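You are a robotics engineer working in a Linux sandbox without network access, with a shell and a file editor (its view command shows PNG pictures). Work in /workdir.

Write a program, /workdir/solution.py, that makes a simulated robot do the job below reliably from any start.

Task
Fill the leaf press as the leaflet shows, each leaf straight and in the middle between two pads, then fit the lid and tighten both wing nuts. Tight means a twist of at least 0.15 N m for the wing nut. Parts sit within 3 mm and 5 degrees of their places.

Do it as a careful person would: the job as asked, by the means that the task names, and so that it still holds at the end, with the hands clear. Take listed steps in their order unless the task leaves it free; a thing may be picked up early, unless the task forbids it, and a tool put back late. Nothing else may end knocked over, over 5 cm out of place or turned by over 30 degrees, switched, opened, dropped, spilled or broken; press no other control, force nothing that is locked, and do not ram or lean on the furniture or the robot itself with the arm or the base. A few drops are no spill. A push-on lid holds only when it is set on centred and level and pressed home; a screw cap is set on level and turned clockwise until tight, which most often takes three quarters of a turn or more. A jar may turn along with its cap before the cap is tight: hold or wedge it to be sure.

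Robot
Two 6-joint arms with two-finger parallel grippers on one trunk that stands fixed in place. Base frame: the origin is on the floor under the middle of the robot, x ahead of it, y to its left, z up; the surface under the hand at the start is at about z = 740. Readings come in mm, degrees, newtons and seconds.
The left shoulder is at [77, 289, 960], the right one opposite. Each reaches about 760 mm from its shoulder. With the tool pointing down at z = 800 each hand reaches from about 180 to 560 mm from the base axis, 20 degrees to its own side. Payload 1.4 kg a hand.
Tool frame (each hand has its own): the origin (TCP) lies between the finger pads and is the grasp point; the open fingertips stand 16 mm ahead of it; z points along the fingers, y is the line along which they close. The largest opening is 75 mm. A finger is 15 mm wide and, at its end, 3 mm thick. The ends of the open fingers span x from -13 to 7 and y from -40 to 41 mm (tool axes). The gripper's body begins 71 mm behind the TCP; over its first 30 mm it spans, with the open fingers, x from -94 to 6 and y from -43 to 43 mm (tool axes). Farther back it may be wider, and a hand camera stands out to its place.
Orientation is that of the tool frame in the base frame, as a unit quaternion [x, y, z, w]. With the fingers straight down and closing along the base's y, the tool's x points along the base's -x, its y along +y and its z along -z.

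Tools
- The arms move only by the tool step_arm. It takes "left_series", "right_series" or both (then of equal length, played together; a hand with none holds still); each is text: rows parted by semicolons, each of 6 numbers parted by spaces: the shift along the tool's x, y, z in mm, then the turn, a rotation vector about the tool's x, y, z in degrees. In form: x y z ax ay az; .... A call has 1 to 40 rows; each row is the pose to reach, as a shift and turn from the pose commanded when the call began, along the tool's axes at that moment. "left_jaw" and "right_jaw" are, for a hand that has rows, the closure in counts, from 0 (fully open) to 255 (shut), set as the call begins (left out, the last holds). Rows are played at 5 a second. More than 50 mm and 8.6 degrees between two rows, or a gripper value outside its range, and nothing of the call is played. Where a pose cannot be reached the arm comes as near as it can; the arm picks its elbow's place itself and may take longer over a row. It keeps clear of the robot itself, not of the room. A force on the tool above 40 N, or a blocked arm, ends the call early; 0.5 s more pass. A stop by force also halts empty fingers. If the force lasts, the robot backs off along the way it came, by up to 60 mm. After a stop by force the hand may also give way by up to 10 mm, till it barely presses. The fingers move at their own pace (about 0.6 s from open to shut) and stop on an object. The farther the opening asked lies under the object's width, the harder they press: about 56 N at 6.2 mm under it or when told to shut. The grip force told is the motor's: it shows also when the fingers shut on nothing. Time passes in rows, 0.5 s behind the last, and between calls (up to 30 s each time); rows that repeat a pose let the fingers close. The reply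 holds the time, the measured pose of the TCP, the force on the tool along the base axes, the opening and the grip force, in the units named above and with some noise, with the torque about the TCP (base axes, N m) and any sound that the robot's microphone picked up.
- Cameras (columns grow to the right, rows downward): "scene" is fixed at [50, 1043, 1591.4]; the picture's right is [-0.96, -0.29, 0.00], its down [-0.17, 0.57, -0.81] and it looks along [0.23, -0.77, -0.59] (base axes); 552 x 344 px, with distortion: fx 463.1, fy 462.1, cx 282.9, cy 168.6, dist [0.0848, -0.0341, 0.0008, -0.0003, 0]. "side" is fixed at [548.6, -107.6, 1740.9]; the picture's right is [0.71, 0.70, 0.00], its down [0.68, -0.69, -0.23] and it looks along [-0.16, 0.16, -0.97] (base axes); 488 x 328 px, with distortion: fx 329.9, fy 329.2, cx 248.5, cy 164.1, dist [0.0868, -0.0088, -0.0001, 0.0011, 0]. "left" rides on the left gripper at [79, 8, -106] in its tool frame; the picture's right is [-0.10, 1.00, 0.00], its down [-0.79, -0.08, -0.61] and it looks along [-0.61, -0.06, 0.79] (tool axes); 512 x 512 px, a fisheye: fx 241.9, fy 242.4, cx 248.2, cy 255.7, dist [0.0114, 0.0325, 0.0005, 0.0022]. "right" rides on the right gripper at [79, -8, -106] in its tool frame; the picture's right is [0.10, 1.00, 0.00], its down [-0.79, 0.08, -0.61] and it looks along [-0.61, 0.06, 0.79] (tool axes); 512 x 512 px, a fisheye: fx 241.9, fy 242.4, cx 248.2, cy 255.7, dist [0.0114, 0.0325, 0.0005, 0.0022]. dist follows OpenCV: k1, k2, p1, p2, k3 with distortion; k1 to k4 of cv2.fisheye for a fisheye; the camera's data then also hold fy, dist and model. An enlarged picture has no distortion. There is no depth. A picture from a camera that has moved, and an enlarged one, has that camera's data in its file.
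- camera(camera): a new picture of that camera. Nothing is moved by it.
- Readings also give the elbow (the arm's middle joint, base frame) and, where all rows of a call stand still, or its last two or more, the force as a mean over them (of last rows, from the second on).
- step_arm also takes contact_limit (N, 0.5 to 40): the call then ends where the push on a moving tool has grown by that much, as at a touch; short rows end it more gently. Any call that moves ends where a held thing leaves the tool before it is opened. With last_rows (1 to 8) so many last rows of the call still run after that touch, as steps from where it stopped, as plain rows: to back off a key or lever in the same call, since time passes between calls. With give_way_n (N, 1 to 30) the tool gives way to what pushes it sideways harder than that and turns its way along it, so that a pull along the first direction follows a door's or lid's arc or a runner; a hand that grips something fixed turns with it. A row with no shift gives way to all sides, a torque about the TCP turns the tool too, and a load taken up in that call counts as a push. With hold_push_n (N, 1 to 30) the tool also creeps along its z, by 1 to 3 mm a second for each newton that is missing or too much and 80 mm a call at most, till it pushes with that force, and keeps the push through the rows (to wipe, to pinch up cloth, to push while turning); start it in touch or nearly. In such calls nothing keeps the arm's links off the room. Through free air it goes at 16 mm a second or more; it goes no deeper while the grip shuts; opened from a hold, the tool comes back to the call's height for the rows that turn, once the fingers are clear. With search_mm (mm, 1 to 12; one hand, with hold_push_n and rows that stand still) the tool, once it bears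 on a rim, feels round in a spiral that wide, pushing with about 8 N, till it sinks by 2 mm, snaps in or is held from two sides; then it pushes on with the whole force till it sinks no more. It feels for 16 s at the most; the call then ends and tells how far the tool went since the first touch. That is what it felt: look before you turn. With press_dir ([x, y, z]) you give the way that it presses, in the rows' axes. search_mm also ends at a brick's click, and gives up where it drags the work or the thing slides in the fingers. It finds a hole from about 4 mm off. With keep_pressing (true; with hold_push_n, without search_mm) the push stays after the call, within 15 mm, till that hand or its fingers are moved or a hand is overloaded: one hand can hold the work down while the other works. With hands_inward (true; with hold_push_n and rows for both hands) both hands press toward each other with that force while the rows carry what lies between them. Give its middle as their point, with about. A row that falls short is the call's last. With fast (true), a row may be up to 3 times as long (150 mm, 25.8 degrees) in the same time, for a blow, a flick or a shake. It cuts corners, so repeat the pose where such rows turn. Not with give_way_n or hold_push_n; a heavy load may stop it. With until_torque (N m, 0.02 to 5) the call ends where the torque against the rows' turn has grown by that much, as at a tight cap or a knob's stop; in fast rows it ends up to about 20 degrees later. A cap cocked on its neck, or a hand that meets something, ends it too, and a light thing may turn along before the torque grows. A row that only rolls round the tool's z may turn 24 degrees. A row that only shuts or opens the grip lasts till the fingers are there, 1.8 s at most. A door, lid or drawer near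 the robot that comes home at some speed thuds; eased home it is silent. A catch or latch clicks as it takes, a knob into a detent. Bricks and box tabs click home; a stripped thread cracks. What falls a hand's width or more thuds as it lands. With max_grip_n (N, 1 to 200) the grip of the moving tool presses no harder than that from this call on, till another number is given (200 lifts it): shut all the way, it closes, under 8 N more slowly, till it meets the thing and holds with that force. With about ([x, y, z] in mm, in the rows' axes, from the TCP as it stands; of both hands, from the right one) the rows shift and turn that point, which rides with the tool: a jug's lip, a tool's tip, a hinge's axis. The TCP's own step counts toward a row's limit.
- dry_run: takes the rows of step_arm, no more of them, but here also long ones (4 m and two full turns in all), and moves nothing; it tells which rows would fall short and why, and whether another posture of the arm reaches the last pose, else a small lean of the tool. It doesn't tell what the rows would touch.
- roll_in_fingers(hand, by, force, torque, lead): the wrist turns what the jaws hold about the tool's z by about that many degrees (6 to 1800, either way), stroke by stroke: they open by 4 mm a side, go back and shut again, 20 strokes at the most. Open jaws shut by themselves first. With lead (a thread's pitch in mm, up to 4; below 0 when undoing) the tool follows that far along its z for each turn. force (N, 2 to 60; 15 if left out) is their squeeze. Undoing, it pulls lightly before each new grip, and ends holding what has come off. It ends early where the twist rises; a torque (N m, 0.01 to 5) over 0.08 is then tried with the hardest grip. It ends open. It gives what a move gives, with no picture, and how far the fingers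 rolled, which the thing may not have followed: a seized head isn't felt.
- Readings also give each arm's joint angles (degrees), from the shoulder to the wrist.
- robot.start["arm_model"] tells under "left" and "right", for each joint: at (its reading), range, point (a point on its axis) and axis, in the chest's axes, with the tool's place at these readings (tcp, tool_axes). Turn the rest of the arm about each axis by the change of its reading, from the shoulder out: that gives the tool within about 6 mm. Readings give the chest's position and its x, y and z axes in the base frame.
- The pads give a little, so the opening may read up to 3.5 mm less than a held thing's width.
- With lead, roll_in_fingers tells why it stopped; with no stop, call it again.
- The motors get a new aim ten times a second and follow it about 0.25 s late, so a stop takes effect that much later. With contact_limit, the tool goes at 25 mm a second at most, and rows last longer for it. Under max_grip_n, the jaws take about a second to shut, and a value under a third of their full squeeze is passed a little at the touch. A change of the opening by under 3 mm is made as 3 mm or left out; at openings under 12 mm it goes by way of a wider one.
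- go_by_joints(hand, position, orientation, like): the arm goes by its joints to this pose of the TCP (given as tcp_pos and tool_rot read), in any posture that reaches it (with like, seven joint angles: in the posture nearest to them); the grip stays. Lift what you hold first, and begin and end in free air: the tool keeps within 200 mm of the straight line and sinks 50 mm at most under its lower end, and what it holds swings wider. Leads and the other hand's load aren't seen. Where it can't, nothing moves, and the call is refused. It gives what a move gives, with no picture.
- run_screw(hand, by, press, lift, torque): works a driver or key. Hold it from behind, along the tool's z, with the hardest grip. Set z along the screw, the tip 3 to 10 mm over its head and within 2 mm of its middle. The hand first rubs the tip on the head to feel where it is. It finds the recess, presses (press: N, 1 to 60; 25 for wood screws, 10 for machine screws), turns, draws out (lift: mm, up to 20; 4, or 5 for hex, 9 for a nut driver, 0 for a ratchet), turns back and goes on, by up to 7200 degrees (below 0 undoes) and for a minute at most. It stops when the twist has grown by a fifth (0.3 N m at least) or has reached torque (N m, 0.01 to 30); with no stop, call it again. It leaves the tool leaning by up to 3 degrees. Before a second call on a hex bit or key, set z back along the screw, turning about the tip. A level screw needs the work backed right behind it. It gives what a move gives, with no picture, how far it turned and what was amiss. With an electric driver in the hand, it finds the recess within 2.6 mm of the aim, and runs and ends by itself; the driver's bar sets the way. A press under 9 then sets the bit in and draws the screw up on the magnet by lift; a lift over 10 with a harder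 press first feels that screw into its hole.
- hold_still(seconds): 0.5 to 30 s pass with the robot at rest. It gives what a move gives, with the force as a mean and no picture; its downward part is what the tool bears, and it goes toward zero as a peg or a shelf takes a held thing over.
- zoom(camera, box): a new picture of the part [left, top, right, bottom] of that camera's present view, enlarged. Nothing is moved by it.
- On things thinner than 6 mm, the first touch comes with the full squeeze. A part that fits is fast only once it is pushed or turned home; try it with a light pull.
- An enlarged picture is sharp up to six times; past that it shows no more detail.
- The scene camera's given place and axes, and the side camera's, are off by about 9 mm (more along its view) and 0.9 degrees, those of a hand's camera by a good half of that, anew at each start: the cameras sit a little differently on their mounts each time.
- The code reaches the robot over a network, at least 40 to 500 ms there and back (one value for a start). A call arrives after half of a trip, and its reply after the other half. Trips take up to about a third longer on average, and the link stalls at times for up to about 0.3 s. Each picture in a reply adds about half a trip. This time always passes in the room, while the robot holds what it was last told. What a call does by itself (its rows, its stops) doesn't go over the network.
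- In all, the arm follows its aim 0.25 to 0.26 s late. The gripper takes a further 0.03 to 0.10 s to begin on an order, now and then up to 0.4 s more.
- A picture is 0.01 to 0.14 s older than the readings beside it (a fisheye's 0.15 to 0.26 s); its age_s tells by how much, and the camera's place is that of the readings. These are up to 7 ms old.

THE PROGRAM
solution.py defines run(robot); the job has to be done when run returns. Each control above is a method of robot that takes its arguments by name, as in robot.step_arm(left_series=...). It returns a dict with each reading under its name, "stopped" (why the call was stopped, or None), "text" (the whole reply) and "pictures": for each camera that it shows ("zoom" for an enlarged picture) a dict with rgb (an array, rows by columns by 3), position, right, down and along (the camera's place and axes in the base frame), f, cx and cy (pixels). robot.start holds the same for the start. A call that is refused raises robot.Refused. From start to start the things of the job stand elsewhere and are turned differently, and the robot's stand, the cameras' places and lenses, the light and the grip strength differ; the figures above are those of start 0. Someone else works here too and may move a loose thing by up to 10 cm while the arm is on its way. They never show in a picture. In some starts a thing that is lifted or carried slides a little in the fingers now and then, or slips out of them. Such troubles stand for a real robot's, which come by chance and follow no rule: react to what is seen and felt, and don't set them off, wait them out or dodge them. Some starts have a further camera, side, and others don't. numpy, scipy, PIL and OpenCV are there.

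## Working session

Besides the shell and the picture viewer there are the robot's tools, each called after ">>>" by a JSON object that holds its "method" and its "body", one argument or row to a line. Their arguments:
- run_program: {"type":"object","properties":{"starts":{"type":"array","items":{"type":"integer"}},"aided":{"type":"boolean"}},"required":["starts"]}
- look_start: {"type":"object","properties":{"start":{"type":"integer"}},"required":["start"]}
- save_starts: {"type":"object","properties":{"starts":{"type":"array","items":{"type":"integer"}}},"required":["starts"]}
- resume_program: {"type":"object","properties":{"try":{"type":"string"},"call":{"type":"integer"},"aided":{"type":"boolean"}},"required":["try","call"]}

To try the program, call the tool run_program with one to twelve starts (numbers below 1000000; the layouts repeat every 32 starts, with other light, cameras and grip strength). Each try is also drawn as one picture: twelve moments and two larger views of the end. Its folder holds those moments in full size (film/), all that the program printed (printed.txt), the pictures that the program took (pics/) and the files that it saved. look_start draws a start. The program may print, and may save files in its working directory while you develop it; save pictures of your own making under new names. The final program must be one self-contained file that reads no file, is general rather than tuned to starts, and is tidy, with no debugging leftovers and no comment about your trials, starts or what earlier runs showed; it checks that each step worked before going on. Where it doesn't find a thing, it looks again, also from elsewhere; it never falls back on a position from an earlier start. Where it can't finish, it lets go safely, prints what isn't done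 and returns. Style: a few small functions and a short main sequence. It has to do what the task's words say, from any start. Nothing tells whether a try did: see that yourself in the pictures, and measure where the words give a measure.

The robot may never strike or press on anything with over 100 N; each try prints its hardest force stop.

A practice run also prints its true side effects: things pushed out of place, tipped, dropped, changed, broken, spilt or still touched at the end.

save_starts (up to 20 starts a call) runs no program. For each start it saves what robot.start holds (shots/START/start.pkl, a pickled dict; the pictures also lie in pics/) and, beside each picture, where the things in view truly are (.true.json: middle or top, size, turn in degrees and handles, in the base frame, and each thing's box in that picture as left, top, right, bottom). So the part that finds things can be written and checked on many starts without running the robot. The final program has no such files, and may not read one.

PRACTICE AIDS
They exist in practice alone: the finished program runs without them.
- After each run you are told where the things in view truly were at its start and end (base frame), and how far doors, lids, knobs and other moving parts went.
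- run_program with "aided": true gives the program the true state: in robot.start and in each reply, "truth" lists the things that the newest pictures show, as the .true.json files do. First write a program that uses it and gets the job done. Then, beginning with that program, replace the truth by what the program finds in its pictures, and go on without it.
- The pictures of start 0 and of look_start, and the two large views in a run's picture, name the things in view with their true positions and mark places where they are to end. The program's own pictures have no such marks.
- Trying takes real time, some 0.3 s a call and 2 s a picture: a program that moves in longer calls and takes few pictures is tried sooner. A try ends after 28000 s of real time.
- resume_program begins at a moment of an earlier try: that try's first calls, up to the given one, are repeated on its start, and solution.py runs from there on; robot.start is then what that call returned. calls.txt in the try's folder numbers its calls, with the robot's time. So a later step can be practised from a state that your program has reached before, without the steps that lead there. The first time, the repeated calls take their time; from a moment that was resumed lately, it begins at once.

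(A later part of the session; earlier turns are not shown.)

```bash
cd /workdir; for r in runs/040*; do echo $r; grep -E "lies_right .*leaf|lay_leaf" $r/log.txt | cut -c1-130; done
```

```text
runs/040_start100
[275 p62] lay_leaf before release [-0.4 -0.1 10.9 -0.1 -0.  -0. ]
[278 p63] lies_right red leaf OK [-0.11 -0.32  0.56  0.22 -0.35  0.06] s0.96 r0.16 post0.00 hole0.00
[366 p79] lay_leaf before release [ 0.2 -0.2 11.6 -0.  -0.4 -0.1]
[369 p80] lies_right yellow leaf OK [-1.4  -0.    1.27  0.21 -1.02 -0.04] s0.97 r0.14 post0.00 hole0.00
[479 p98] lay_leaf before release [-0.   0.2 11.1 -0.1  0.1 -0.1]
[482 p99] lies_right green leaf OK [-0.82 -0.55  0.77  0.16 -0.45  0.58] s0.97 r0.14 post0.00 hole0.00
runs/040_start101
[342 p62] lay_leaf before release [-0.4 -0.3  9.3 -0.   0.1 -0.1]
[346 p63] lies_right red leaf OK [-0.02 -0.33  0.25  0.31 -0.17 -0.1 ] s0.99 r0.13 post0.00 hole0.00
[462 p79] lay_leaf before release [ 0.2 -0.1 10.8  1.2  0.3  0. ]
[466 p80] lies_right yellow leaf OK [-0.28 -0.3   0.04  0.07 -0.16  0.16] s1.00 r0.10 post0.00 hole0.00
[590 p98] lay_leaf before release [-0.1 -0.5 11.4 -0.8  0.2  0. ]
[593 p99] lies_right green leaf OK [ 0.08 -0.61  0.06  0.09 -0.04  0.08] s1.00 r0.11 post0.00 hole0.00
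runs/040_start102
[285 p64] lay_leaf before release [ 0.4  0.  10.9  0.2  0.1 -0.1]
[288 p65] lies_right red leaf OK [ 0.31  0.    0.19 -0.04  0.05 -0.13] s0.97 r0.15 post0.00 hole0.00
[375 p81] lay_leaf before release [ 0.1 -0.1  8.3 -0.2 -0.2 -0.3]
[378 p82] lies_right yellow leaf OK [ 0.81  0.27  0.26 -0.09  0.32 -0.33] s1.00 r0.09 post0.00 hole0.00
[485 p100] lay_leaf before release [-0.5  0.5 11.  -0.4  0.2  0.5]
[487 p101] lies_right green leaf OK [-0.05  0.53  0.23  0.01  0.26  0.3 ] s1.00 r0.09 post0.00 hole0.00
runs/040_start103
[301 p62] lay_leaf before release [ 0.1  0.4 11.7  0.5 -0.3  0.2]
[304 p63] lies_right red leaf OK [-0.02  0.62  0.25  0.2  -0.09  0.07] s0.96 r0.17 post0.00 hole0.00
[414 p81] lay_leaf before release [-0.3 -0.1 12.7  0.5 -0.4 -0.2]
[417 p82] lies_right yellow leaf OK [-0.56 -0.25  0.1   0.08  0.02 -0.13] s1.00 r0.10 post0.00 hole0.00
[532 p100] lay_leaf before release [ 0.5  0.4  9.6 -0.2  0.3  0.3]
[535 p101] lies_right green leaf OK [ 0.66  0.11 -0.14  0.11  0.32  0.51] s0.99 r0.11 post0.00 hole0.00
runs/040_start104
[306 p64] lay_leaf before release [-0.1 -0.1 10.8  0.   0.3 -0. ]
[309 p65] lies_right red leaf OK [ 0.26  0.25 -0.    0.25 -0.02 -0.05] s0.99 r0.13 post0.00 hole0.00
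[430 p83] lay_leaf before release [-0.8 -0.1 11.1  0.   0.5 -0.2]
[433 p84] lies_right yellow leaf OK [-1.17  1.03 -0.28  0.07 -0.11  0.2 ] s1.00 r0.10 post0.00 hole0.00
[533 p100] lay_leaf before release [ 0.4 -0.3 11.  -0.5  0.1  0.2]
[536 p101] lies_right green leaf OK [ 0.47 -0.2  -0.04  0.03 -0.12  0.12] s0.98 r0.12 post0.00 hole0.00
runs/040_start105
[361 p72] lay_leaf before release [-0.4  0.1  9.3 -0.1  0.  -0.2]
[364 p73] lies_right red leaf BAD [-2.91  1.8   0.62 -0.05  0.3   0.17] s0.99 r0.14 post0.00 hole0.00
[399 p79] lay_leaf before release [-0.3  0.   3.1  0.3 -0.2  0.2]
[402 p80] lies_right red leaf OK [ 0.11  0.07  0.2  -0.11 -0.2   0.03] s0.97 r0.15 post0.00 hole0.00
[549 p102] lay_leaf before release [-0.6 -0.3 10.2 -0.2  0.  -0. ]
[552 p103] lies_right yellow leaf OK [ 0.04 -0.48 -0.06 -0.15  0.07  0.03] s0.99 r0.09 post0.00 hole0.00
[686 p123] lay_leaf before release [-0.8 -0.1 10.3  0.1  0.1 -0. ]
[689 p124] lies_right green leaf OK [-0.62 -0.35 -0.27 -0.02 -0.08  0.08] s1.00 r0.09 post0.00 hole0.00
runs/040_start57
[269 p55] lay_leaf before release [-0.4  0.1 10.8  0.3  0.3 -0. ]
[272 p56] lies_right red leaf OK [-0.17 -0.    0.04  0.25 -0.   -0.02] s0.94 r0.17 post0.00 hole0.00
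[398 p80] lay_leaf before release [-0.1 -0.1 12.7  1.4  0.2 -0.1]
[402 p81] lies_right yellow leaf OK [-0.05 -0.93  0.02  0.1  -0.29  0.89] s0.96 r0.13 post0.00 hole0.00
[547 p107] lay_leaf before release [-0.1  0.3 10.1  0.1 -0.1  0.2]
[551 p108] lies_right green leaf OK [-0.19  0.23  0.09  0.09 -0.09  0.39] s0.99 r0.12 post0.00 hole0.00
runs/040_start60
[298 p64] lay_leaf before release [ 0.7 -0.5 12.2 -0.   0.1 -0.3]
[301 p65] lies_right red leaf OK [ 1.64 -0.32  1.12 -0.19  0.65 -0.13] s0.96 r0.19 post0.00 hole0.00
[425 p84] TROUBLE in lay_leaf : the right hand cannot reach its aim
[520 p96] lay_leaf before release [-0.5 -0.2  9.1 -0.3  0.4 -0.1]
[523 p97] lies_right yellow leaf OK [-0.62 -0.01  0.18 -0.04  0.36 -0.2 ] s0.99 r0.11 post0.00 hole0.00
[617 p113] lay_leaf before release [-0.5  0.1  9.4 -0.2 -0.2 -0. ]
[620 p114] lies_right green leaf OK [-0.43  0.11  0.49 -0.07  0.32 -0.06] s1.00 r0.12 post0.00 hole0.00
runs/040_start62
[246 p54] lay_leaf before release [-0.4  0.  11.2 -0.2  0.4 -0.1]
[248 p55] lies_right red leaf OK [-0.4   0.22  0.2   0.18 -0.06 -0.07] s0.97 r0.14 post0.00 hole0.00
[365 p74] lay_leaf before release [-0.3 -0.1 10.3 -0.5 -0.3 -0.2]
[368 p75] lies_right yellow leaf OK [-0.9   0.28 -0.18  0.07 -0.16 -0.2 ] s0.98 r0.12 post0.00 hole0.00
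[468 p92] lay_leaf before release [ 0.2  0.4  9.3  0.1 -0.2 -0.1]
[471 p93] lies_right green leaf OK [-0.19  0.65  0.19  0.04 -0.15  0.12] s0.99 r0.11 post0.00 hole0.00
runs/040_start63
[312 p67] lay_leaf before release [ 0.6  0.9 13.4  0.1  0.1 -0. ]
[315 p68] lies_right red leaf BAD [ 2.59  1.01  1.03 -0.07  0.74  0.4 ] s0.92 r0.21 post0.00 hole0.00
[366 p76] lay_leaf before release [ 0.1 -0.1  2.7 -0.   0.2 -0.2]
[368 p77] lies_right red leaf OK [ 0.54 -0.06  0.31 -0.1  -0.31 -0.21] s0.98 r0.14 post0.00 hole0.00
[479 p95] lay_leaf before release [-0.1 -0.  11.3  0.  -0.   0.1]
[482 p96] lies_right yellow leaf OK [ 0.69 -0.09  0.31 -0.2   0.45  0.25] s0.99 r0.11 post0.00 hole0.00
[592 p113] lay_leaf before release [ 0.2 -0.4 11.2 -0.   0.1  0.2]
[594 p114] lies_right green leaf OK [ 0.38 -0.44  0.54 -0.15  0.59  0.13] s0.99 r0.12 post0.00 hole0.00
runs/040_start66
[275 p54] lay_leaf before release [ 0.4 -0.4 13.3 -0.  -0.2 -0.1]
[278 p55] lies_right red leaf OK [ 0.5  -0.35 -0.02  0.18 -0.04 -0.18] s0.98 r0.14 post0.00 hole0.00
[405 p73] lay_leaf before release [-0.3  0.2 11.2  0.2 -0.4 -0.2]
[408 p74] lies_right yellow leaf OK [-0.79  0.2  -0.28 -0.   -0.18 -0.14] s0.99 r0.10 post0.00 hole0.00
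[521 p92] lay_leaf before release [ 0.1  0.4 11.1  0.5 -0.   0.1]
[524 p93] lies_right green leaf OK [ 0.59  0.74 -0.01  0.01  0.06  0.1 ] s1.00 r0.11 post0.00 hole0.00
runs/040_start81
[378 p71] TROUBLE in lay_leaf : the red leaf cannot be brought over the middle of the press
[447 p78] lay_leaf before release [ 0.5 -0.2 12.6 -0.3 -0.1  0.1]
[452 p79] lies_right red leaf OK [ 0.11 -0.16  0.03  0.42  0.05  0.12] s0.93 r0.20 post0.00 hole0.00
[564 p96] lay_leaf before release [-0.4 -0.1 12.8  0.1  0.1  0.2]
[567 p97] lies_right yellow leaf OK [-0.35  0.12 -0.15  0.04 -0.23  0.31] s1.00 r0.09 post0.00 hole0.00
[656 p113] lay_leaf before release [-0.5  0.1 12.6  0.1  0.2 -0.2]
[659 p114] lies_right green leaf OK [-0.51  0.09 -0.2   0.1   0.    0.06] s0.99 r0.11 post0.00 hole0.00
```

```bash
cd /workdir; grep -n -m1 "DONE add_layer lid" runs/040_start62/log.txt; awk 'NR>=150 && NR<=260' runs/040_start62/log.txt | cut -c1-170
```

```text
164:[624 p115] persist == DONE add_layer lid call 345 cpu 43
[564 p107] sight right lid (567.8 -151.8 752.1 y100.4 t0.0) -> (565.4 -153.8 747.6 y100.5 t0.0) s0.98 r0.10 post0.00 hole1.00
[573 p107] rake lid (567.8 -151.8 752.1 y100.4 t0.0) -> (549.6 -156.7 747.6 y100.5 t0.0)
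[577 p108] sight right lid (549.6 -156.7 747.6 y100.5 t0.0) -> (547.6 -147.9 749.9 y72.5 t0.0) s0.99 r0.06 post0.00 hole1.00
[577 p108] plan_move lid (547.6 -147.9 749.9 y72.5 t0.0) right at-3 tilt10 -> (385.0 30.1 778.2 y70.2 t0.0)
[584 p109] sight_press right (383.9 30.8 742.1 y70.5 t0.0) top(383.6 29.7 742.9 y70.2 t0.3) s0.99 bolts 0.98 tip0.91 off[-1.2 -0.   0.8 -0.3]
[589 p110] sight right lid (547.6 -147.9 749.9 y72.5 t0.0) -> (546.8 -147.6 749.6 y72.3 t0.0) s0.96 r0.11 post0.00 hole1.00
[596 p110] pick lid w55.4
[598 p111] measure_load [-1.3  -0.02 -0.55  0.31  0.46 -0.24] w55.4 s0.98 r0.08 post0.00 hole0.92
[603 p112] sight_press right (386.0 31.1 742.1 y70.2 t0.0) top(385.8 29.8 743.0 y70.0 t0.1) s0.98 bolts 0.96 tip1.00 off[-1.1 -0.3  0.7 -0.1]
[603 p112] side_view_error [-1.   1.9 -0.1  0.3]
[605 p113] measure_load [-0.03  0.01  0.09  0.13  0.07  0.03] w55.4 s0.89 r0.18 post0.00 hole0.79
[620 p114] measure_load [ 0.05  0.02 -0.04 -0.08 -0.01  0.01] w55.4 s0.93 r0.15 post0.00 hole1.00
[624 p115] sight_press right (384.9 30.0 742.1 y70.3 t0.0) top(384.0 30.4 744.0 y70.3 t0.2) s0.99 bolts 0.72 tip0.78 off[0.9 0.7 1.2 0.3]
[624 p115] lies_right lid OK [ 0.83  1.22  0.19  0.3  -0.05 -0.01] s0.89 r0.16 post0.00 hole0.00
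[624 p115] persist == DONE add_layer lid call 345 cpu 43
[633 p117] sight_nut left [531.03  -7.59] -> (527.0 -3.0 751.3 y44.2 t114.8)
[643 p118] sight_nut right [533.38  -9.51] -> (526.1 -9.5 749.3 y43.6 t115.6)
[659 p118] grip_nut right rel0 tilt20 w10.0
[672 p119] sight_nut right [ 462.19 -266.8 ] -> (464.1 -266.5 747.3 y6.1 t88.5)
[679 p120] sight_nut right [ 465.1  -276.48] -> (464.5 -267.4 747.2 y5.2 t92.3)
[694 p120] grip_nut right rel0 tilt0 w13.1
[705 p121] sight_nut right [ 460.1  -267.19] -> (465.1 -270.8 750.1 y-12.4 t115.6)
[711 p122] sight_nut right [ 463.18 -279.62] -> (465.5 -273.2 749.3 y-13.5 t116.8)
[723 p122] grip_nut right rel90 tilt47 w37.6
[740 p123] sight_nut right [ 457.6  -262.14] -> (461.2 -268.6 744.4 y16.4 t1.6)
[746 p124] sight_nut right [ 461.5  -268.48] -> (460.6 -268.6 742.5 y16.4 t1.6)
[756 p124] grip_nut right rel0 tilt0 w13.9
[756 p125] measure_load [ 0.88  0.26 -0.33  0.52 -0.4   0.08] w13.9 s1.00 r0.09 post0.00 hole0.00
[765 p126] sight_press right (384.6 31.9 742.1 y70.0 t0.0) top(385.0 30.9 745.2 y70.3 t1.7) s0.99 bolts 0.90 tip0.83 off[-0.8 -0.7  2.9  0.3]
[765 p127] measure_load [-0.14  0.05 -0.02  0.13  0.36  0.05] w13.9 s1.00 r0.11 post0.00 hole0.00
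[765 p127] fit_tip [-0.6  0.6  0. ]
[778 p127] land right from 824.3 got 820.5 lateral [ 0.2 -0.4] F[ 0.3 -0.6  0.1]
[788 p127] land right from 823.9 got 818.2 lateral [-0.   0.2] F[-1.  -0.7 -0.3]
[788 p127] seat_nut right True at [ 2.3  0.2 -1.6]
[795 p127] turn_about right -184 yaw-50 F[2.6 1.7 2.1] M[-0.07  0.05  0.07] w13.9
[799 p128] sight_press right (384.0 32.3 742.0 y69.7 t0.0) top(383.8 31.8 743.4 y70.0 t0.9) s0.99 bolts 0.57 tip1.00 off[-0.2 -0.2  1.   0.4]
[799 p129] sight_upright_nut right (360.7 -29.0 799.3 y131.5 t0.0) off [-0.3  0.6  3.1] s0.99
[799 p129] check_nut right -66.0 OK
[807 p131] sight_nut left [598.44  96.69] -> (595.1 92.0 752.9 y156.1 t116.0)
[812 p132] sight_nut left [598.75 100.18] -> (596.5 93.8 747.9 y156.5 t116.0)
[826 p132] grip_nut left rel-180 tilt35 w7.5
[842 p133] sight_nut left [524.1   70.83] -> (523.9 75.1 752.0 y-135.6 t116.3)
[846 p134] sight_nut left [517.69  81.52] -> (524.4 73.4 751.2 y-135.9 t115.8)
[857 p134] grip_nut left rel-180 tilt20 w7.7
[872 p135] sight_nut left [443.11 160.57] -> (448.5 160.9 745.5 y-99.7 t90.5)
[877 p136] sight_nut left [438.65 162.57] -> (447.1 159.2 748.3 y-100.4 t89.8)
[891 p136] grip_nut left rel-180 tilt0 w13.1
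[905 p137] sight_nut left [443.87 149.23] -> (442.1 148.9 753.2 y-115.5 t114.3)
[910 p138] sight_nut left [433.87 152.81] -> (441.8 146.0 750.9 y-115.5 t115.2)
[921 p138] grip_nut left rel-180 tilt0 w13.3
[934 p139] sight_nut left [442.75 149.1 ] -> (445.5 150.0 752.6 y-98.6 t114.7)
[940 p140] sight_nut left [436.48 151.37] -> (446.0 149.3 750.7 y-98.4 t115.5)
[957 p140] grip_nut left rel-180 tilt0 w12.9
[970 p141] sight_nut left [442.7  150.34] -> (442.7 148.4 752.8 y-104.6 t114.6)
[976 p142] sight_nut left [433.87 150.7 ] -> (443.3 146.9 751.2 y-104.6 t115.4)
[992 p142] grip_nut left rel-180 tilt0 w12.8
[1006 p143] sight_nut left [442.97 149.69] -> (442.6 151.3 752.9 y-105.1 t114.7)
[1012 p144] sight_nut left [433.82 153.67] -> (442.7 149.4 751.4 y-105.0 t115.4)
[1028 p144] grip_nut left rel-180 tilt0 w13.4
[1042 p145] sight_nut left [443.34 149.9 ] -> (441.4 150.7 753.0 y-107.0 t114.4)
[1047 p146] sight_nut left [432.67 153.41] -> (441.5 149.2 751.0 y-107.0 t115.5)
[1058 p146] grip_nut left rel-180 tilt0 w9.5
[1072 p147] sight_nut left [442.8  149.42] -> (449.4 151.2 747.9 y-103.5 t91.4)
[1079 p148] sight_nut left [439.68 153.44] -> (448.5 149.7 748.3 y-103.3 t90.3)
[1092 p148] grip_nut left rel-180 tilt0 w12.8
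[1101 p148] TROUBLE in fetch_nut : no wing nut can be taken by its hub
[1101 p148] Trying again, because no wing nut can be taken by its hub.
[1108 p150] sight_nut left [437.79 152.26] -> (445.4 149.7 755.7 y-110.9 t114.5)
[1114 p151] sight_nut left [436.9  152.96] -> (445.3 148.8 751.4 y-110.4 t115.3)
[1126 p151] grip_nut left rel-180 tilt0 w10.9
[1140 p152] sight_nut left [350.74 167.32] -> (349.7 170.8 751.6 y-166.9 t115.5)
[1144 p153] sight_nut left [347.63 179.6 ] -> (349.2 170.6 751.4 y-166.5 t115.5)
[1160 p153] grip_nut left rel-180 tilt0 w13.4
[1172 p154] sight_nut left [350.67 167.71] -> (353.6 168.8 751.5 y-162.2 t115.4)
[1176 p155] sight_nut left [350.82 177.43] -> (353.4 168.5 751.3 y-161.7 t115.4)
[1192 p155] grip_nut left rel-180 tilt0 w13.4
[1204 p156] sight_nut left [352.13 167.1 ] -> (350.8 171.5 751.5 y-169.2 t115.5)
[1208 p157] sight_nut left [349.1  180.33] -> (350.1 171.9 750.7 y-168.9 t115.3)
[1224 p157] grip_nut left rel-180 tilt0 w13.6
[1236 p158] sight_nut left [350.13 167.54] -> (353.0 168.5 751.3 y-164.7 t115.4)
[1240 p159] sight_nut left [350.62 177.2 ] -> (352.7 167.9 751.4 y-164.3 t115.5)
[1254 p159] grip_nut left rel-180 tilt0 w13.4
[1266 p160] sight_nut left [350.63 167.37] -> (351.5 167.4 751.9 y-160.6 t115.3)
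[1270 p161] sight_nut left [348.58 175.95] -> (351.5 166.8 751.4 y-160.1 t115.4)
[1278 p161] grip_nut left rel-180 tilt0 w13.4
[1290 p162] sight_nut left [351.07 167.32] -> (349.0 171.5 751.5 y-173.1 t115.7)
[1294 p163] sight_nut left [347.95 180.48] -> (348.1 171.7 751.5 y-173.1 t115.5)
[1310 p163] grip_nut left rel-180 tilt0 w13.4
[1322 p164] sight_nut left [350.   167.39] -> (349.5 171.3 751.6 y-170.8 t115.7)
[1325 p165] sight_nut left [348.04 180.18] -> (348.9 171.2 751.3 y-170.7 t115.5)
[1336 p165] grip_nut left rel-180 tilt0 w13.4
[1350 p166] sight_nut left [350.94 167.62] -> (355.5 168.3 751.4 y-160.4 t115.2)
[1354 p167] sight_nut left [352.51 176.87] -> (355.2 168.3 751.4 y-160.1 t115.4)
[1362 p167] grip_nut left rel-180 tilt0 w13.9
[1370 p167] TROUBLE in fetch_nut : no wing nut can be taken by its hub
[1370 p167] Trying again, because no wing nut can be taken by its hub.
[1376 p169] sight_nut left [329. 222.] -> None
[1376 p170] sight_nut left [350.72 174.62] -> (352.9 166.6 754.3 y-170.0 t115.3)
[1384 p171] sight_nut left [351.33 175.5 ] -> (351.0 166.0 751.4 y-170.0 t115.5)
[1395 p171] grip_nut left rel-180 tilt0 w13.4
[1411 p172] sight_nut left [442.61 149.58] -> (445.7 151.5 752.9 y-100.7 t114.8)
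[1416 p173] sight_nut left [436.74 153.16] -> (445.7 150.1 751.2 y-100.5 t115.6)
[1431 p173] grip_nut left rel-180 tilt0 w10.5
[1444 p174] sight_nut left [442.62 149.85] -> (441.9 149.5 753.3 y-106.1 t114.6)
[1450 p175] sight_nut left [433.14 151.99] -> (442.0 148.3 751.0 y-106.3 t115.3)
[1466 p175] grip_nut left rel-180 tilt0 w10.0
[1479 p176] sight_nut left [442.21 150.28] -> (441.8 150.3 753.2 y-106.1 t114.5)
[1485 p177] sight_nut left [433.03 152.83] -> (441.8 149.2 751.0 y-106.0 t115.4)
[1498 p177] grip_nut left rel-180 tilt0 w13.8
[1511 p178] sight_nut left [442.3  149.01] -> (444.6 150.7 753.2 y-107.1 t114.5)
[1516 p179] sight_nut left [435.9  153.43] -> (444.6 149.9 751.1 y-107.2 t115.3)
```

```bash
cd /workdir; for r in runs/038_start{4,7,9,14,15,16,21}; do echo $r; grep -E "  T |misplaced .*leaf|DONE (add_nuts|tighten)" $r/log.txt | cut -c1-260 | awk '/misplaced/{print; next} /DONE/{print; next} {print}' | grep -v "^$" | awk '{a[NR]=$0} END{for(i=1;i<=NR;i++) if(i<=14 || i>NR-2) print a[i]}' | sed 's/base [^|]*|//; s/ y-\?0)/)/g' ; done 2>/dev/null | head -130
```

```text
runs/038_start4
[289 p56]   T  p(1.0 0.0 756)
[342 p64] misplaced red leaf OK [ 0.13 -0.2   0.03  0.24 -0.01  0.09] s0.99 r0.14 post0.00 hole0.00
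[342 p65]   T  p(1.0 0.0 756) RED(-0.0 1.0 760 y1)
[401 p75]   T  p(1.0 0.0 756) RED(-0.0 1.0 760) p(-0.0 0.0 763)
[480 p86] misplaced yellow leaf OK [-0.2  -0.15 -0.13  0.06 -0.25  0.16] s0.99 r0.10 post0.00 hole0.00
[480 p87]   T  p(1.0 0.0 756) RED(-0.0 1.0 760) p(-0.0 0.0 763) YEL(1.0 1.0 766)
[547 p98]   T  p(1.0 -1.0 756) RED(-0.0 0.0 760) p(-0.0 0.0 763) YEL(1.0 0.0 766) p(0.0 -1.0 769)
[599 p106] misplaced green leaf OK [-0.32  0.21 -0.07  0.07 -0.17 -0.  ] s0.99 r0.11 post0.00 hole0.00
[599 p107]   T  p(1.0 -1.0 756) RED(-0.0 0.0 760) p(-0.0 0.0 763) YEL(1.0 0.0 766) p(0.0 -1.0 769) GRE(1.0 0.0 772)
[686 p123]   T  p(1.0 -1.0 756) RED(-0.0 0.0 760) p(-0.0 0.0 763) YEL(1.0 0.0 766) p(0.0 -1.0 769) GRE(1.0 0.0 772) p(-1.0 -1.0 776)
[804 p138]   T  p(1.0 -1.0 756) RED(-0.0 0.0 760) p(-0.0 0.0 763) YEL(1.0 0.0 766) p(0.0 -1.0 769) GRE(1.0 0.0 772) p(-1.0 -1.0 775) LID(1.0 -1.0 784)
[1034 p162]   T  p(1.0 0.0 756) RED(1.0 0.0 760) p(1.0 0.0 763) YEL(1.0 0.0 766) p(1.0 0.0 769 y1) GRE(1.0 0.0 772 y1) p(-0.0 0.0 775) LID(1.0 0.0 784) WIN(-66.0 -0.2 806 y-40) WIN(66.0 -0.8 806 y36)
[1034 p162] persist == DONE add_nuts  call 499 cpu 50
[1052 p164]   T  p(1.0 0.0 756 y-1) RED(1.0 1.0 760 y-1) p(0.0 0.0 763) YEL(1.0 0.0 766) p(0.0 -1.0 769) GRE(1.0 0.0 772) p(0.0 0.0 775) LID(1.0 0.0 784) WIN(-66.0 0.0 806 y-40) WIN(66.0 -1.0 806 y35)
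[1582 p224]   T  p(1.0 0.1 756) RED(0.9 1.1 760 y-1) p(1.0 0.1 763) YEL(0.9 1.1 766) p(1.0 0.1 769) GRE(1.9 1.2 772) p(0.0 0.0 776) LID(0.9 1.1 784) WIN(-65.3 0.3 800 y-68) WIN(66.3 -0.2 800 y-25)
[1582 p224] persist == DONE tighten  call 715 cpu 56
runs/038_start7
[237 p56]   T  p(0.0 1.0 756)
[297 p67] misplaced red leaf OK [-0.15 -0.68 -0.04  0.06  0.03  0.45] s1.00 r0.13 post0.00 hole0.00
[297 p68]   T  p(0.0 1.0 756) RED(0.0 0.0 760)
[345 p78]   T  p(0.0 1.0 756) RED(0.0 0.0 760) p(1.0 1.0 763)
[433 p93] misplaced yellow leaf OK [-0.93  0.83 -0.38  0.04 -0.08 -0.55] s1.00 r0.09 post0.00 hole0.00
[433 p94]   T  p(0.0 1.0 756) RED(0.0 0.0 760) p(0.0 2.0 763) YEL(-1.0 1.0 766 y-1)
[484 p104]   T  p(0.0 2.0 756) RED(0.0 1.0 760) p(0.0 2.0 763) YEL(-1.0 1.0 766 y-1) p(-1.0 0.0 769)
[524 p112] misplaced green leaf OK [-0.67 -0.06 -0.33 -0.01  0.17  0.38] s1.00 r0.11 post0.00 hole0.00
[524 p113]   T  p(0.0 2.0 756) RED(0.0 1.0 760) p(0.0 2.0 763) YEL(-1.0 1.0 766 y-1) p(-1.0 0.0 769) GRE(1.0 0.0 772)
[600 p127]   T  p(0.0 2.0 756) RED(0.0 1.0 760) p(0.0 2.0 763) YEL(-1.0 1.0 766 y-1) p(-1.0 0.0 769) GRE(1.0 0.0 772) p(0.0 1.0 776)
[739 p145]   T  p(0.0 1.0 756) RED(0.0 0.0 760) p(0.0 1.0 763) YEL(-1.0 0.0 766 y-1) p(-1.0 -1.0 769) GRE(1.0 0.0 772) p(0.0 0.0 775) LID(1.0 0.0 784)
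[996 p182]   T  p(0.0 1.0 756) RED(0.0 0.0 760 y-1) p(0.0 1.0 763 y-1) YEL(-1.0 1.0 766 y-1) p(-1.0 0.0 769 y-1) GRE(1.0 0.0 772) p(0.0 1.0 775 y-1) LID(1.0 1.0 784) WIN(66.0 0.0 806 y-35) WIN(-66.0 1.0 806 y-51)
[996 p182] persist == DONE add_nuts  call 549 cpu 68
[1017 p184]   T  p(-0.0 1.0 756) RED(0.0 0.0 760) p(-0.0 1.0 763) YEL(-1.0 -0.0 766) p(-1.0 -0.0 769 y-1) GRE(0.0 0.0 772) p(-0.0 1.0 775) LID(1.0 1.0 784) WIN(66.0 0.2 806 y-35) WIN(-66.0 0.8 806 y-50)
[1514 p246]   T  p(0.0 0.0 756) RED(0.1 -1.0 760 y-1) p(0.0 0.0 763) YEL(-0.9 -1.1 766 y-1) p(-1.0 -0.1 769) GRE(1.0 0.1 772 y-1) p(0.0 0.0 776) LID(1.0 0.1 784 y-1) WIN(66.2 -0.4 800 y-63) WIN(-66.2 0.4 800 y66)
[1514 p246] persist == DONE tighten  call 776 cpu 87
runs/038_start9
[295 p62]   T  p(0.0 0.0 756)
[341 p71] misplaced red leaf OK [-0.46  0.16  0.38 -0.35  0.06 -0.33] s0.98 r0.14 post0.00 hole0.00
[341 p72]   T  p(0.0 0.0 756) RED(0.9 0.3 760 y-1)
[401 p82]   T  p(0.0 0.0 756) RED(0.9 0.3 760 y-1) p(0.0 0.0 763)
[444 p90] misplaced yellow leaf OK [-0.1   0.22  0.11 -0.13  0.21  0.04] s0.99 r0.10 post0.00 hole0.00
[444 p91]   T  p(0.0 0.0 756) RED(0.9 0.3 760 y-1) p(0.0 0.0 763) YEL(0.9 0.3 766)
[509 p101]   T  p(0.0 0.0 756) RED(0.9 0.3 760 y-1) p(0.0 0.0 763) YEL(0.9 0.3 766) p(0.9 0.3 769)
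[589 p111] misplaced green leaf OK [ 0.45 -0.49  0.39 -0.11  0.21  0.21] s1.00 r0.10 post0.00 hole0.00
[589 p112]   T  p(0.0 0.0 756) RED(0.9 0.3 760 y-1) p(0.0 0.0 763) YEL(0.9 0.3 766) p(0.9 0.3 769) GRE(0.0 0.0 772)
[677 p125]   T  p(0.0 0.0 756) RED(0.9 0.3 760 y-1) p(0.0 0.0 763) YEL(0.9 0.3 766) p(0.9 0.3 769) GRE(0.0 0.0 772) p(0.0 0.0 776)
[801 p140]   T  p(0.0 0.0 756) RED(0.9 0.3 760 y-1) p(0.0 0.0 763) YEL(0.9 0.3 766) p(0.9 0.3 769) GRE(-0.3 0.9 772) p(0.0 0.0 775) LID(-0.6 -1.3 784)
[981 p168]   T  p(-0.9 -0.3 756 y-1) RED(0.0 0.0 760 y-2) p(0.0 0.0 763 y-1) YEL(0.0 0.0 766 y-1) p(0.9 0.3 769 y-1) GRE(-0.3 0.9 772 y-1) p(0.0 0.0 775 y-1) LID(-0.9 -0.3 784 y-1) WIN(-65.8 0.6 806 y-30) WIN(65.8 -0.6 806 y-6)
[981 p168] persist == DONE add_nuts  call 494 cpu 57
[1004 p170]   T  p(-0.6 -1.3 757) RED(1.3 -0.6 760 y-1) p(0.3 -0.9 763) YEL(0.3 -0.9 766) p(1.3 -0.6 769) GRE(0.0 0.0 772) p(0.0 0.0 775) LID(-0.9 -0.3 784) WIN(-65.8 -0.5 806 y-30) WIN(67.1 -0.1 806 y-5)
[1634 p245]   T  p(-1.3 0.6 756) RED(-0.4 0.9 760 y-1) p(-0.9 -0.4 763 y0 t1) YEL(-1.3 0.6 766 y0 t1) p(0.0 0.0 769 y0 t1) GRE(-1.3 0.6 772 y0 t1) p(-0.9 -0.4 776 y0 t1) LID(-0.9 -0.4 784 y0 t1) WIN(-66.9 -0.0 800 y82) WIN(65.9 -0.3
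[1634 p245] persist == DONE tighten  call 769 cpu 68
runs/038_start14
[268 p56]   T  p(-1.0 1.0 756)
[326 p66] misplaced red leaf OK [ 0.05 -0.9   0.32 -0.34  0.23  0.11] s0.94 r0.18 post0.00 hole0.00
[326 p67]   T  p(-1.0 -1.0 756) RED(-0.0 1.0 760 y1)
[391 p77]   T  p(-1.0 -1.0 756) RED(-0.0 1.0 760 y1) p(-0.0 1.0 763)
[456 p88] misplaced yellow leaf OK [ 0.15 -0.69  0.18 -0.2   0.28  0.18] s0.98 r0.12 post0.00 hole0.00
[456 p89]   T  p(-1.0 -1.0 756) RED(-0.0 1.0 760 y1) p(-0.0 1.0 763) YEL(-0.0 1.0 766 y1)
[521 p99]   T  p(-1.0 -1.0 756) RED(0.0 0.0 760) p(-1.0 -0.0 763) YEL(0.0 0.0 766) p(1.0 1.0 769)
[563 p108] misplaced green leaf OK [-0.35 -0.06  0.29 -0.14  0.25  0.07] s1.00 r0.10 post0.00 hole0.00
[563 p109]   T  p(-1.0 -1.0 756) RED(0.0 0.0 760) p(-1.0 -0.0 763) YEL(0.0 0.0 766) p(1.0 1.0 769) GRE(0.0 0.0 772)
[648 p123]   T  p(-1.0 -1.0 756) RED(0.0 0.0 760) p(-1.0 -0.0 763) YEL(0.0 0.0 766) p(1.0 1.0 769) GRE(0.0 0.0 772) p(-1.0 -0.0 776)
[706 p133]   T  p(-1.0 -1.0 756) RED(0.0 0.0 760) p(-1.0 -0.0 763) YEL(0.0 0.0 766) p(1.0 1.0 769) GRE(0.0 0.0 772) p(-1.0 -0.0 775) LID(-2.0 -0.0 784 y1)
[922 p162]   T  p(-1.0 -2.0 756 y-1) RED(0.0 0.0 760 y-1) p(0.0 0.0 763 y-1) YEL(0.0 0.0 766) p(1.0 1.0 769) GRE(1.0 0.0 772 y-1) p(0.0 0.0 775 y-1) LID(-0.0 1.0 784) WIN(-66.0 -0.2 806 y-46) WIN(66.0 -0.8 806 y-29)
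[922 p162] persist == DONE add_nuts  call 505 cpu 46
[943 p164]   T  p(-1.0 -1.0 756) RED(-0.0 1.0 760) p(-0.0 -0.0 763) YEL(-0.0 -0.0 766 y1) p(1.0 0.0 769 y1) GRE(1.0 0.0 772 y1) p(-0.0 -0.0 775 y1) LID(-0.0 -0.0 784 y1) WIN(-66.0 -1.3 806 y-45) WIN(66.0 0.3 806 y-28)
[1433 p224]   T  p(-1.0 -0.1 756) RED(-0.1 1.0 759) p(0.0 0.0 763) YEL(-0.1 1.0 766 y1) p(1.0 0.1 769) GRE(1.0 0.1 772) p(0.0 0.0 776) LID(-1.0 -0.1 784 y1) WIN(-65.5 0.0 800 y-87) WIN(66.4 1.1 800 y-56)
[1433 p224] persist == DONE tighten  call 726 cpu 60
runs/038_start15
[268 p60]   T  p(-1.0 -0.1 756)
[384 p74] misplaced red leaf OK [-0.24 -1.85  0.12  0.07 -0.1   1.38] s1.00 r0.14 post0.00 hole0.00
[384 p75]   T  p(-1.0 -0.1 756) RED(0.0 0.0 760)
[434 p85]   T  p(-1.0 -0.1 756) RED(0.0 0.0 760) p(1.0 0.1 763)
[649 p108] misplaced yellow leaf OK [ 0.04  0.39 -0.31 -0.08 -0.16  0.17] s1.00 r0.10 post0.00 hole0.00
[649 p109]   T  p(-1.0 -0.1 756) RED(0.0 0.0 760) p(1.0 0.1 763) YEL(1.0 0.1 766)
[704 p119]   T  p(-1.0 -0.1 756) RED(0.0 0.0 760) p(1.0 0.1 763) YEL(1.0 0.1 766) p(0.1 -1.0 769)
[764 p129] misplaced green leaf OK [ 0.3  -0.33  0.02 -0.1   0.14 -0.14] s1.00 r0.10 post0.00 hole0.00
[764 p130]   T  p(-1.0 -0.1 756) RED(0.0 0.0 760) p(1.0 0.1 763) YEL(1.0 0.1 766) p(0.1 -1.0 769) GRE(1.0 0.1 772)
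[834 p141]   T  p(-1.0 -0.1 756) RED(0.0 0.0 760) p(1.0 0.1 763) YEL(1.0 0.1 766) p(0.1 -1.0 769) GRE(1.0 0.1 772) p(0.0 0.0 776)
[885 p151]   T  p(-1.0 -0.1 756) RED(0.0 0.0 760) p(1.0 0.1 763) YEL(1.0 0.1 766) p(0.1 -1.0 769) GRE(1.0 0.1 772) p(0.0 0.0 775) LID(1.1 -0.9 784)
[1099 p175]   T  p(-1.0 -0.1 756 y1) RED(-1.1 0.9 760 y1) p(0.0 0.0 763 y1) YEL(0.0 0.0 766 y1) p(-1.0 -0.1 769 y1) GRE(0.0 0.0 772 y1) p(-1.1 0.9 775 y1) LID(-1.0 -0.1 784 y1) WIN(-65.5 0.0 806 y-22) WIN(66.5 0.1 806 y-43)
[1099 p175] persist == DONE add_nuts  call 555 cpu 52
[1121 p177]   T  p(-1.0 -0.1 756 y1) RED(-1.1 0.9 760) p(-0.0 0.0 763) YEL(-1.0 -0.1 766) p(-1.0 -0.1 769) GRE(-1.0 -0.1 772 y1) p(-1.0 -0.1 775) LID(-1.0 -0.1 784) WIN(-66.4 0.1 806 y-22) WIN(66.3 0.9 806 y-43)
[1664 p239]   T  p(-2.0 -0.2 756) RED(-2.1 0.7 759) p(-1.0 -0.1 763) YEL(-1.0 -0.1 766 y1) p(-2.0 -0.2 769) GRE(-1.0 -0.1 772 y1) p(-1.0 -0.1 775 y1) LID(-1.0 -0.1 784 y1) WIN(-66.5 -0.1 800 y-54) WIN(65.4 1.0 800 y48)
[1664 p239] persist == DONE tighten  call 787 cpu 66
runs/038_start16
[307 p56]   T  p(-0.0 1.0 756 y1)
[364 p64] misplaced red leaf OK [ 0.1  -0.35  0.37  0.17 -0.14 -0.1 ] s0.94 r0.19 post0.00 hole0.00
[364 p65]   T  p(-0.0 1.0 756 y1) RED(0.0 -1.0 760)
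[424 p75]   T  p(-0.0 1.0 756 y1) RED(0.0 -1.0 760) p(1.0 0.0 763 y1)
[478 p83] misplaced yellow leaf OK [-0.24  0.22  0.34  0.22 -0.13  0.44] s1.00 r0.11 post0.00 hole0.00
[478 p84]   T  p(-0.0 1.0 756 y1) RED(0.0 -1.0 760) p(1.0 0.0 763 y1) YEL(-0.0 0.0 766 y1)
[541 p94]   T  p(-0.0 1.0 756 y1) RED(0.0 -1.0 760) p(1.0 0.0 763 y1) YEL(-0.0 0.0 766 y1) p(-1.0 -0.0 769)
[596 p102] misplaced green leaf OK [-0.21 -0.33  0.46  0.2  -0.27  0.22] s0.97 r0.14 post0.00 hole0.00
[596 p103]   T  p(-0.0 1.0 756 y1) RED(0.0 -1.0 760) p(1.0 0.0 763 y1) YEL(-0.0 0.0 766 y1) p(-1.0 -0.0 769) GRE(-0.0 0.0 772 y1)
[683 p115]   T  p(-0.0 1.0 756 y1) RED(-0.0 0.0 760) p(1.0 1.0 763 y1) YEL(-0.0 0.0 766 y1) p(-1.0 1.0 769) GRE(-0.0 0.0 772 y1) p(1.0 -1.0 776 y1)
[780 p129]   T  p(0.0 2.0 756) RED(0.0 0.0 760 y-1) p(1.0 1.0 763) YEL(0.0 0.0 766) p(-1.0 1.0 769 y-1) GRE(0.0 0.0 772) p(1.0 -1.0 775) LID(-1.0 1.0 784)
[1283 p172]   T  p(-0.0 1.0 756) RED(-0.0 0.0 760 y-1) p(-0.0 1.0 763) YEL(1.0 0.0 766) p(-0.0 1.0 769 y-1) GRE(-0.0 0.0 772 y-1) p(0.0 -1.0 775 y-1) LID(-0.0 1.0 784) WIN(-66.0 0.8 806 y41) WIN(66.0 -0.8 806 y-35)
[1283 p172] persist == DONE add_nuts  call 586 cpu 69
[1302 p174]   T  p(-0.0 1.0 756 y1) RED(-0.0 0.0 760) p(1.0 0.0 763) YEL(1.0 0.0 766) p(1.0 0.0 769) GRE(-0.0 0.0 772) p(1.0 0.0 775 y-1) LID(-0.0 1.0 784) WIN(-66.0 0.8 806 y41) WIN(66.0 0.2 806 y-34)
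[1861 p234]   T  p(1.0 0.1 756) RED(1.2 -1.9 760) p(1.0 0.1 763) YEL(2.1 -0.8 766) p(1.0 0.1 769) GRE(1.1 -0.9 772) p(1.0 0.1 776) LID(1.0 0.1 784) WIN(-65.4 0.2 800 y-26) WIN(66.4 -0.1 800 y-62)
[1861 p234] persist == DONE tighten  call 805 cpu 79
runs/038_start21
[234 p56]   T  p(-1.8 -1.3 756)
[278 p64] misplaced red leaf OK [-0.73 -0.21  0.3   0.23 -0.18 -0.03] s0.99 r0.13 post0.00 hole0.00
[278 p65]   T  p(-1.8 -1.3 756) RED(-1.0 -0.2 760)
[328 p75]   T  p(-1.8 -1.3 756) RED(-1.0 -0.2 760) p(-1.0 -0.2 763)
[387 p85] misplaced yellow leaf OK [-0.32  0.05  0.02  0.03 -0.28 -0.19] s1.00 r0.09 post0.00 hole0.00
[387 p86]   T  p(-1.8 -1.3 756) RED(-1.0 -0.2 760) p(-1.0 -0.2 763) YEL(-1.0 -0.2 766)
[437 p96]   T  p(-1.8 -1.3 756) RED(-1.0 -0.2 760) p(-1.0 -0.2 763) YEL(-1.0 -0.2 766) p(-0.2 1.0 769)
[507 p106] misplaced green leaf OK [ 0.27  0.11  0.05  0.09 -0.1   0.07] s1.00 r0.10 post0.00 hole0.00
[507 p107]   T  p(-1.8 -1.3 756) RED(-1.0 -0.2 760) p(-1.0 -0.2 763) YEL(-1.0 -0.2 766) p(-0.2 1.0 769) GRE(-0.0 0.0 772)
[578 p119]   T  p(-1.8 -1.3 756) RED(-1.0 -0.2 760) p(-1.0 -0.2 763) YEL(-1.0 -0.2 766) p(-0.2 1.0 769) GRE(-0.0 0.0 772) p(-1.8 -1.3 776)
[620 p129]   T  p(-1.8 -1.3 756) RED(-1.0 -0.2 760) p(-1.0 -0.2 763) YEL(-1.0 -0.2 766) p(-0.2 1.0 769) GRE(-0.0 0.0 772) p(-1.8 -1.3 775) LID(-1.2 0.8 784)
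[886 p160]   T  p(0.2 -1.0 756) RED(1.0 0.2 760) p(0.8 1.2 763) YEL(1.0 0.2 766) p(0.8 1.2 769 y1) GRE(3.0 0.5 772) p(1.2 -0.8 775) LID(0.8 1.2 784) WIN(-66.1 0.5 806 y-45) WIN(65.9 0.5 806 y-26)
[886 p160] persist == DONE add_nuts  call 514 cpu 49
[903 p162]   T  p(0.2 -1.0 757) RED(1.0 0.2 760) p(1.0 0.2 763 y1) YEL(1.2 -0.8 766) p(1.0 0.2 769 y1) GRE(3.1 -0.5 772) p(1.2 -0.8 776) LID(1.0 0.2 784) WIN(-65.9 -0.5 806 y-45) WIN(66.1 -0.5 806 y-26)
[1369 p224]   T  p(0.0 0.0 756) RED(1.0 0.3 759 y1) p(2.2 -0.4 763) YEL(2.2 -0.4 766) p(2.2 -0.4 769) GRE(3.2 -0.2 772) p(2.2 -0.4 776 y1) LID(1.0 0.3 784) WIN(-65.0 -0.9 800 y70) WIN(66.2 0.1 800 y-56)
[1369 p224] persist == DONE tighten  call 739 cpu 60
```

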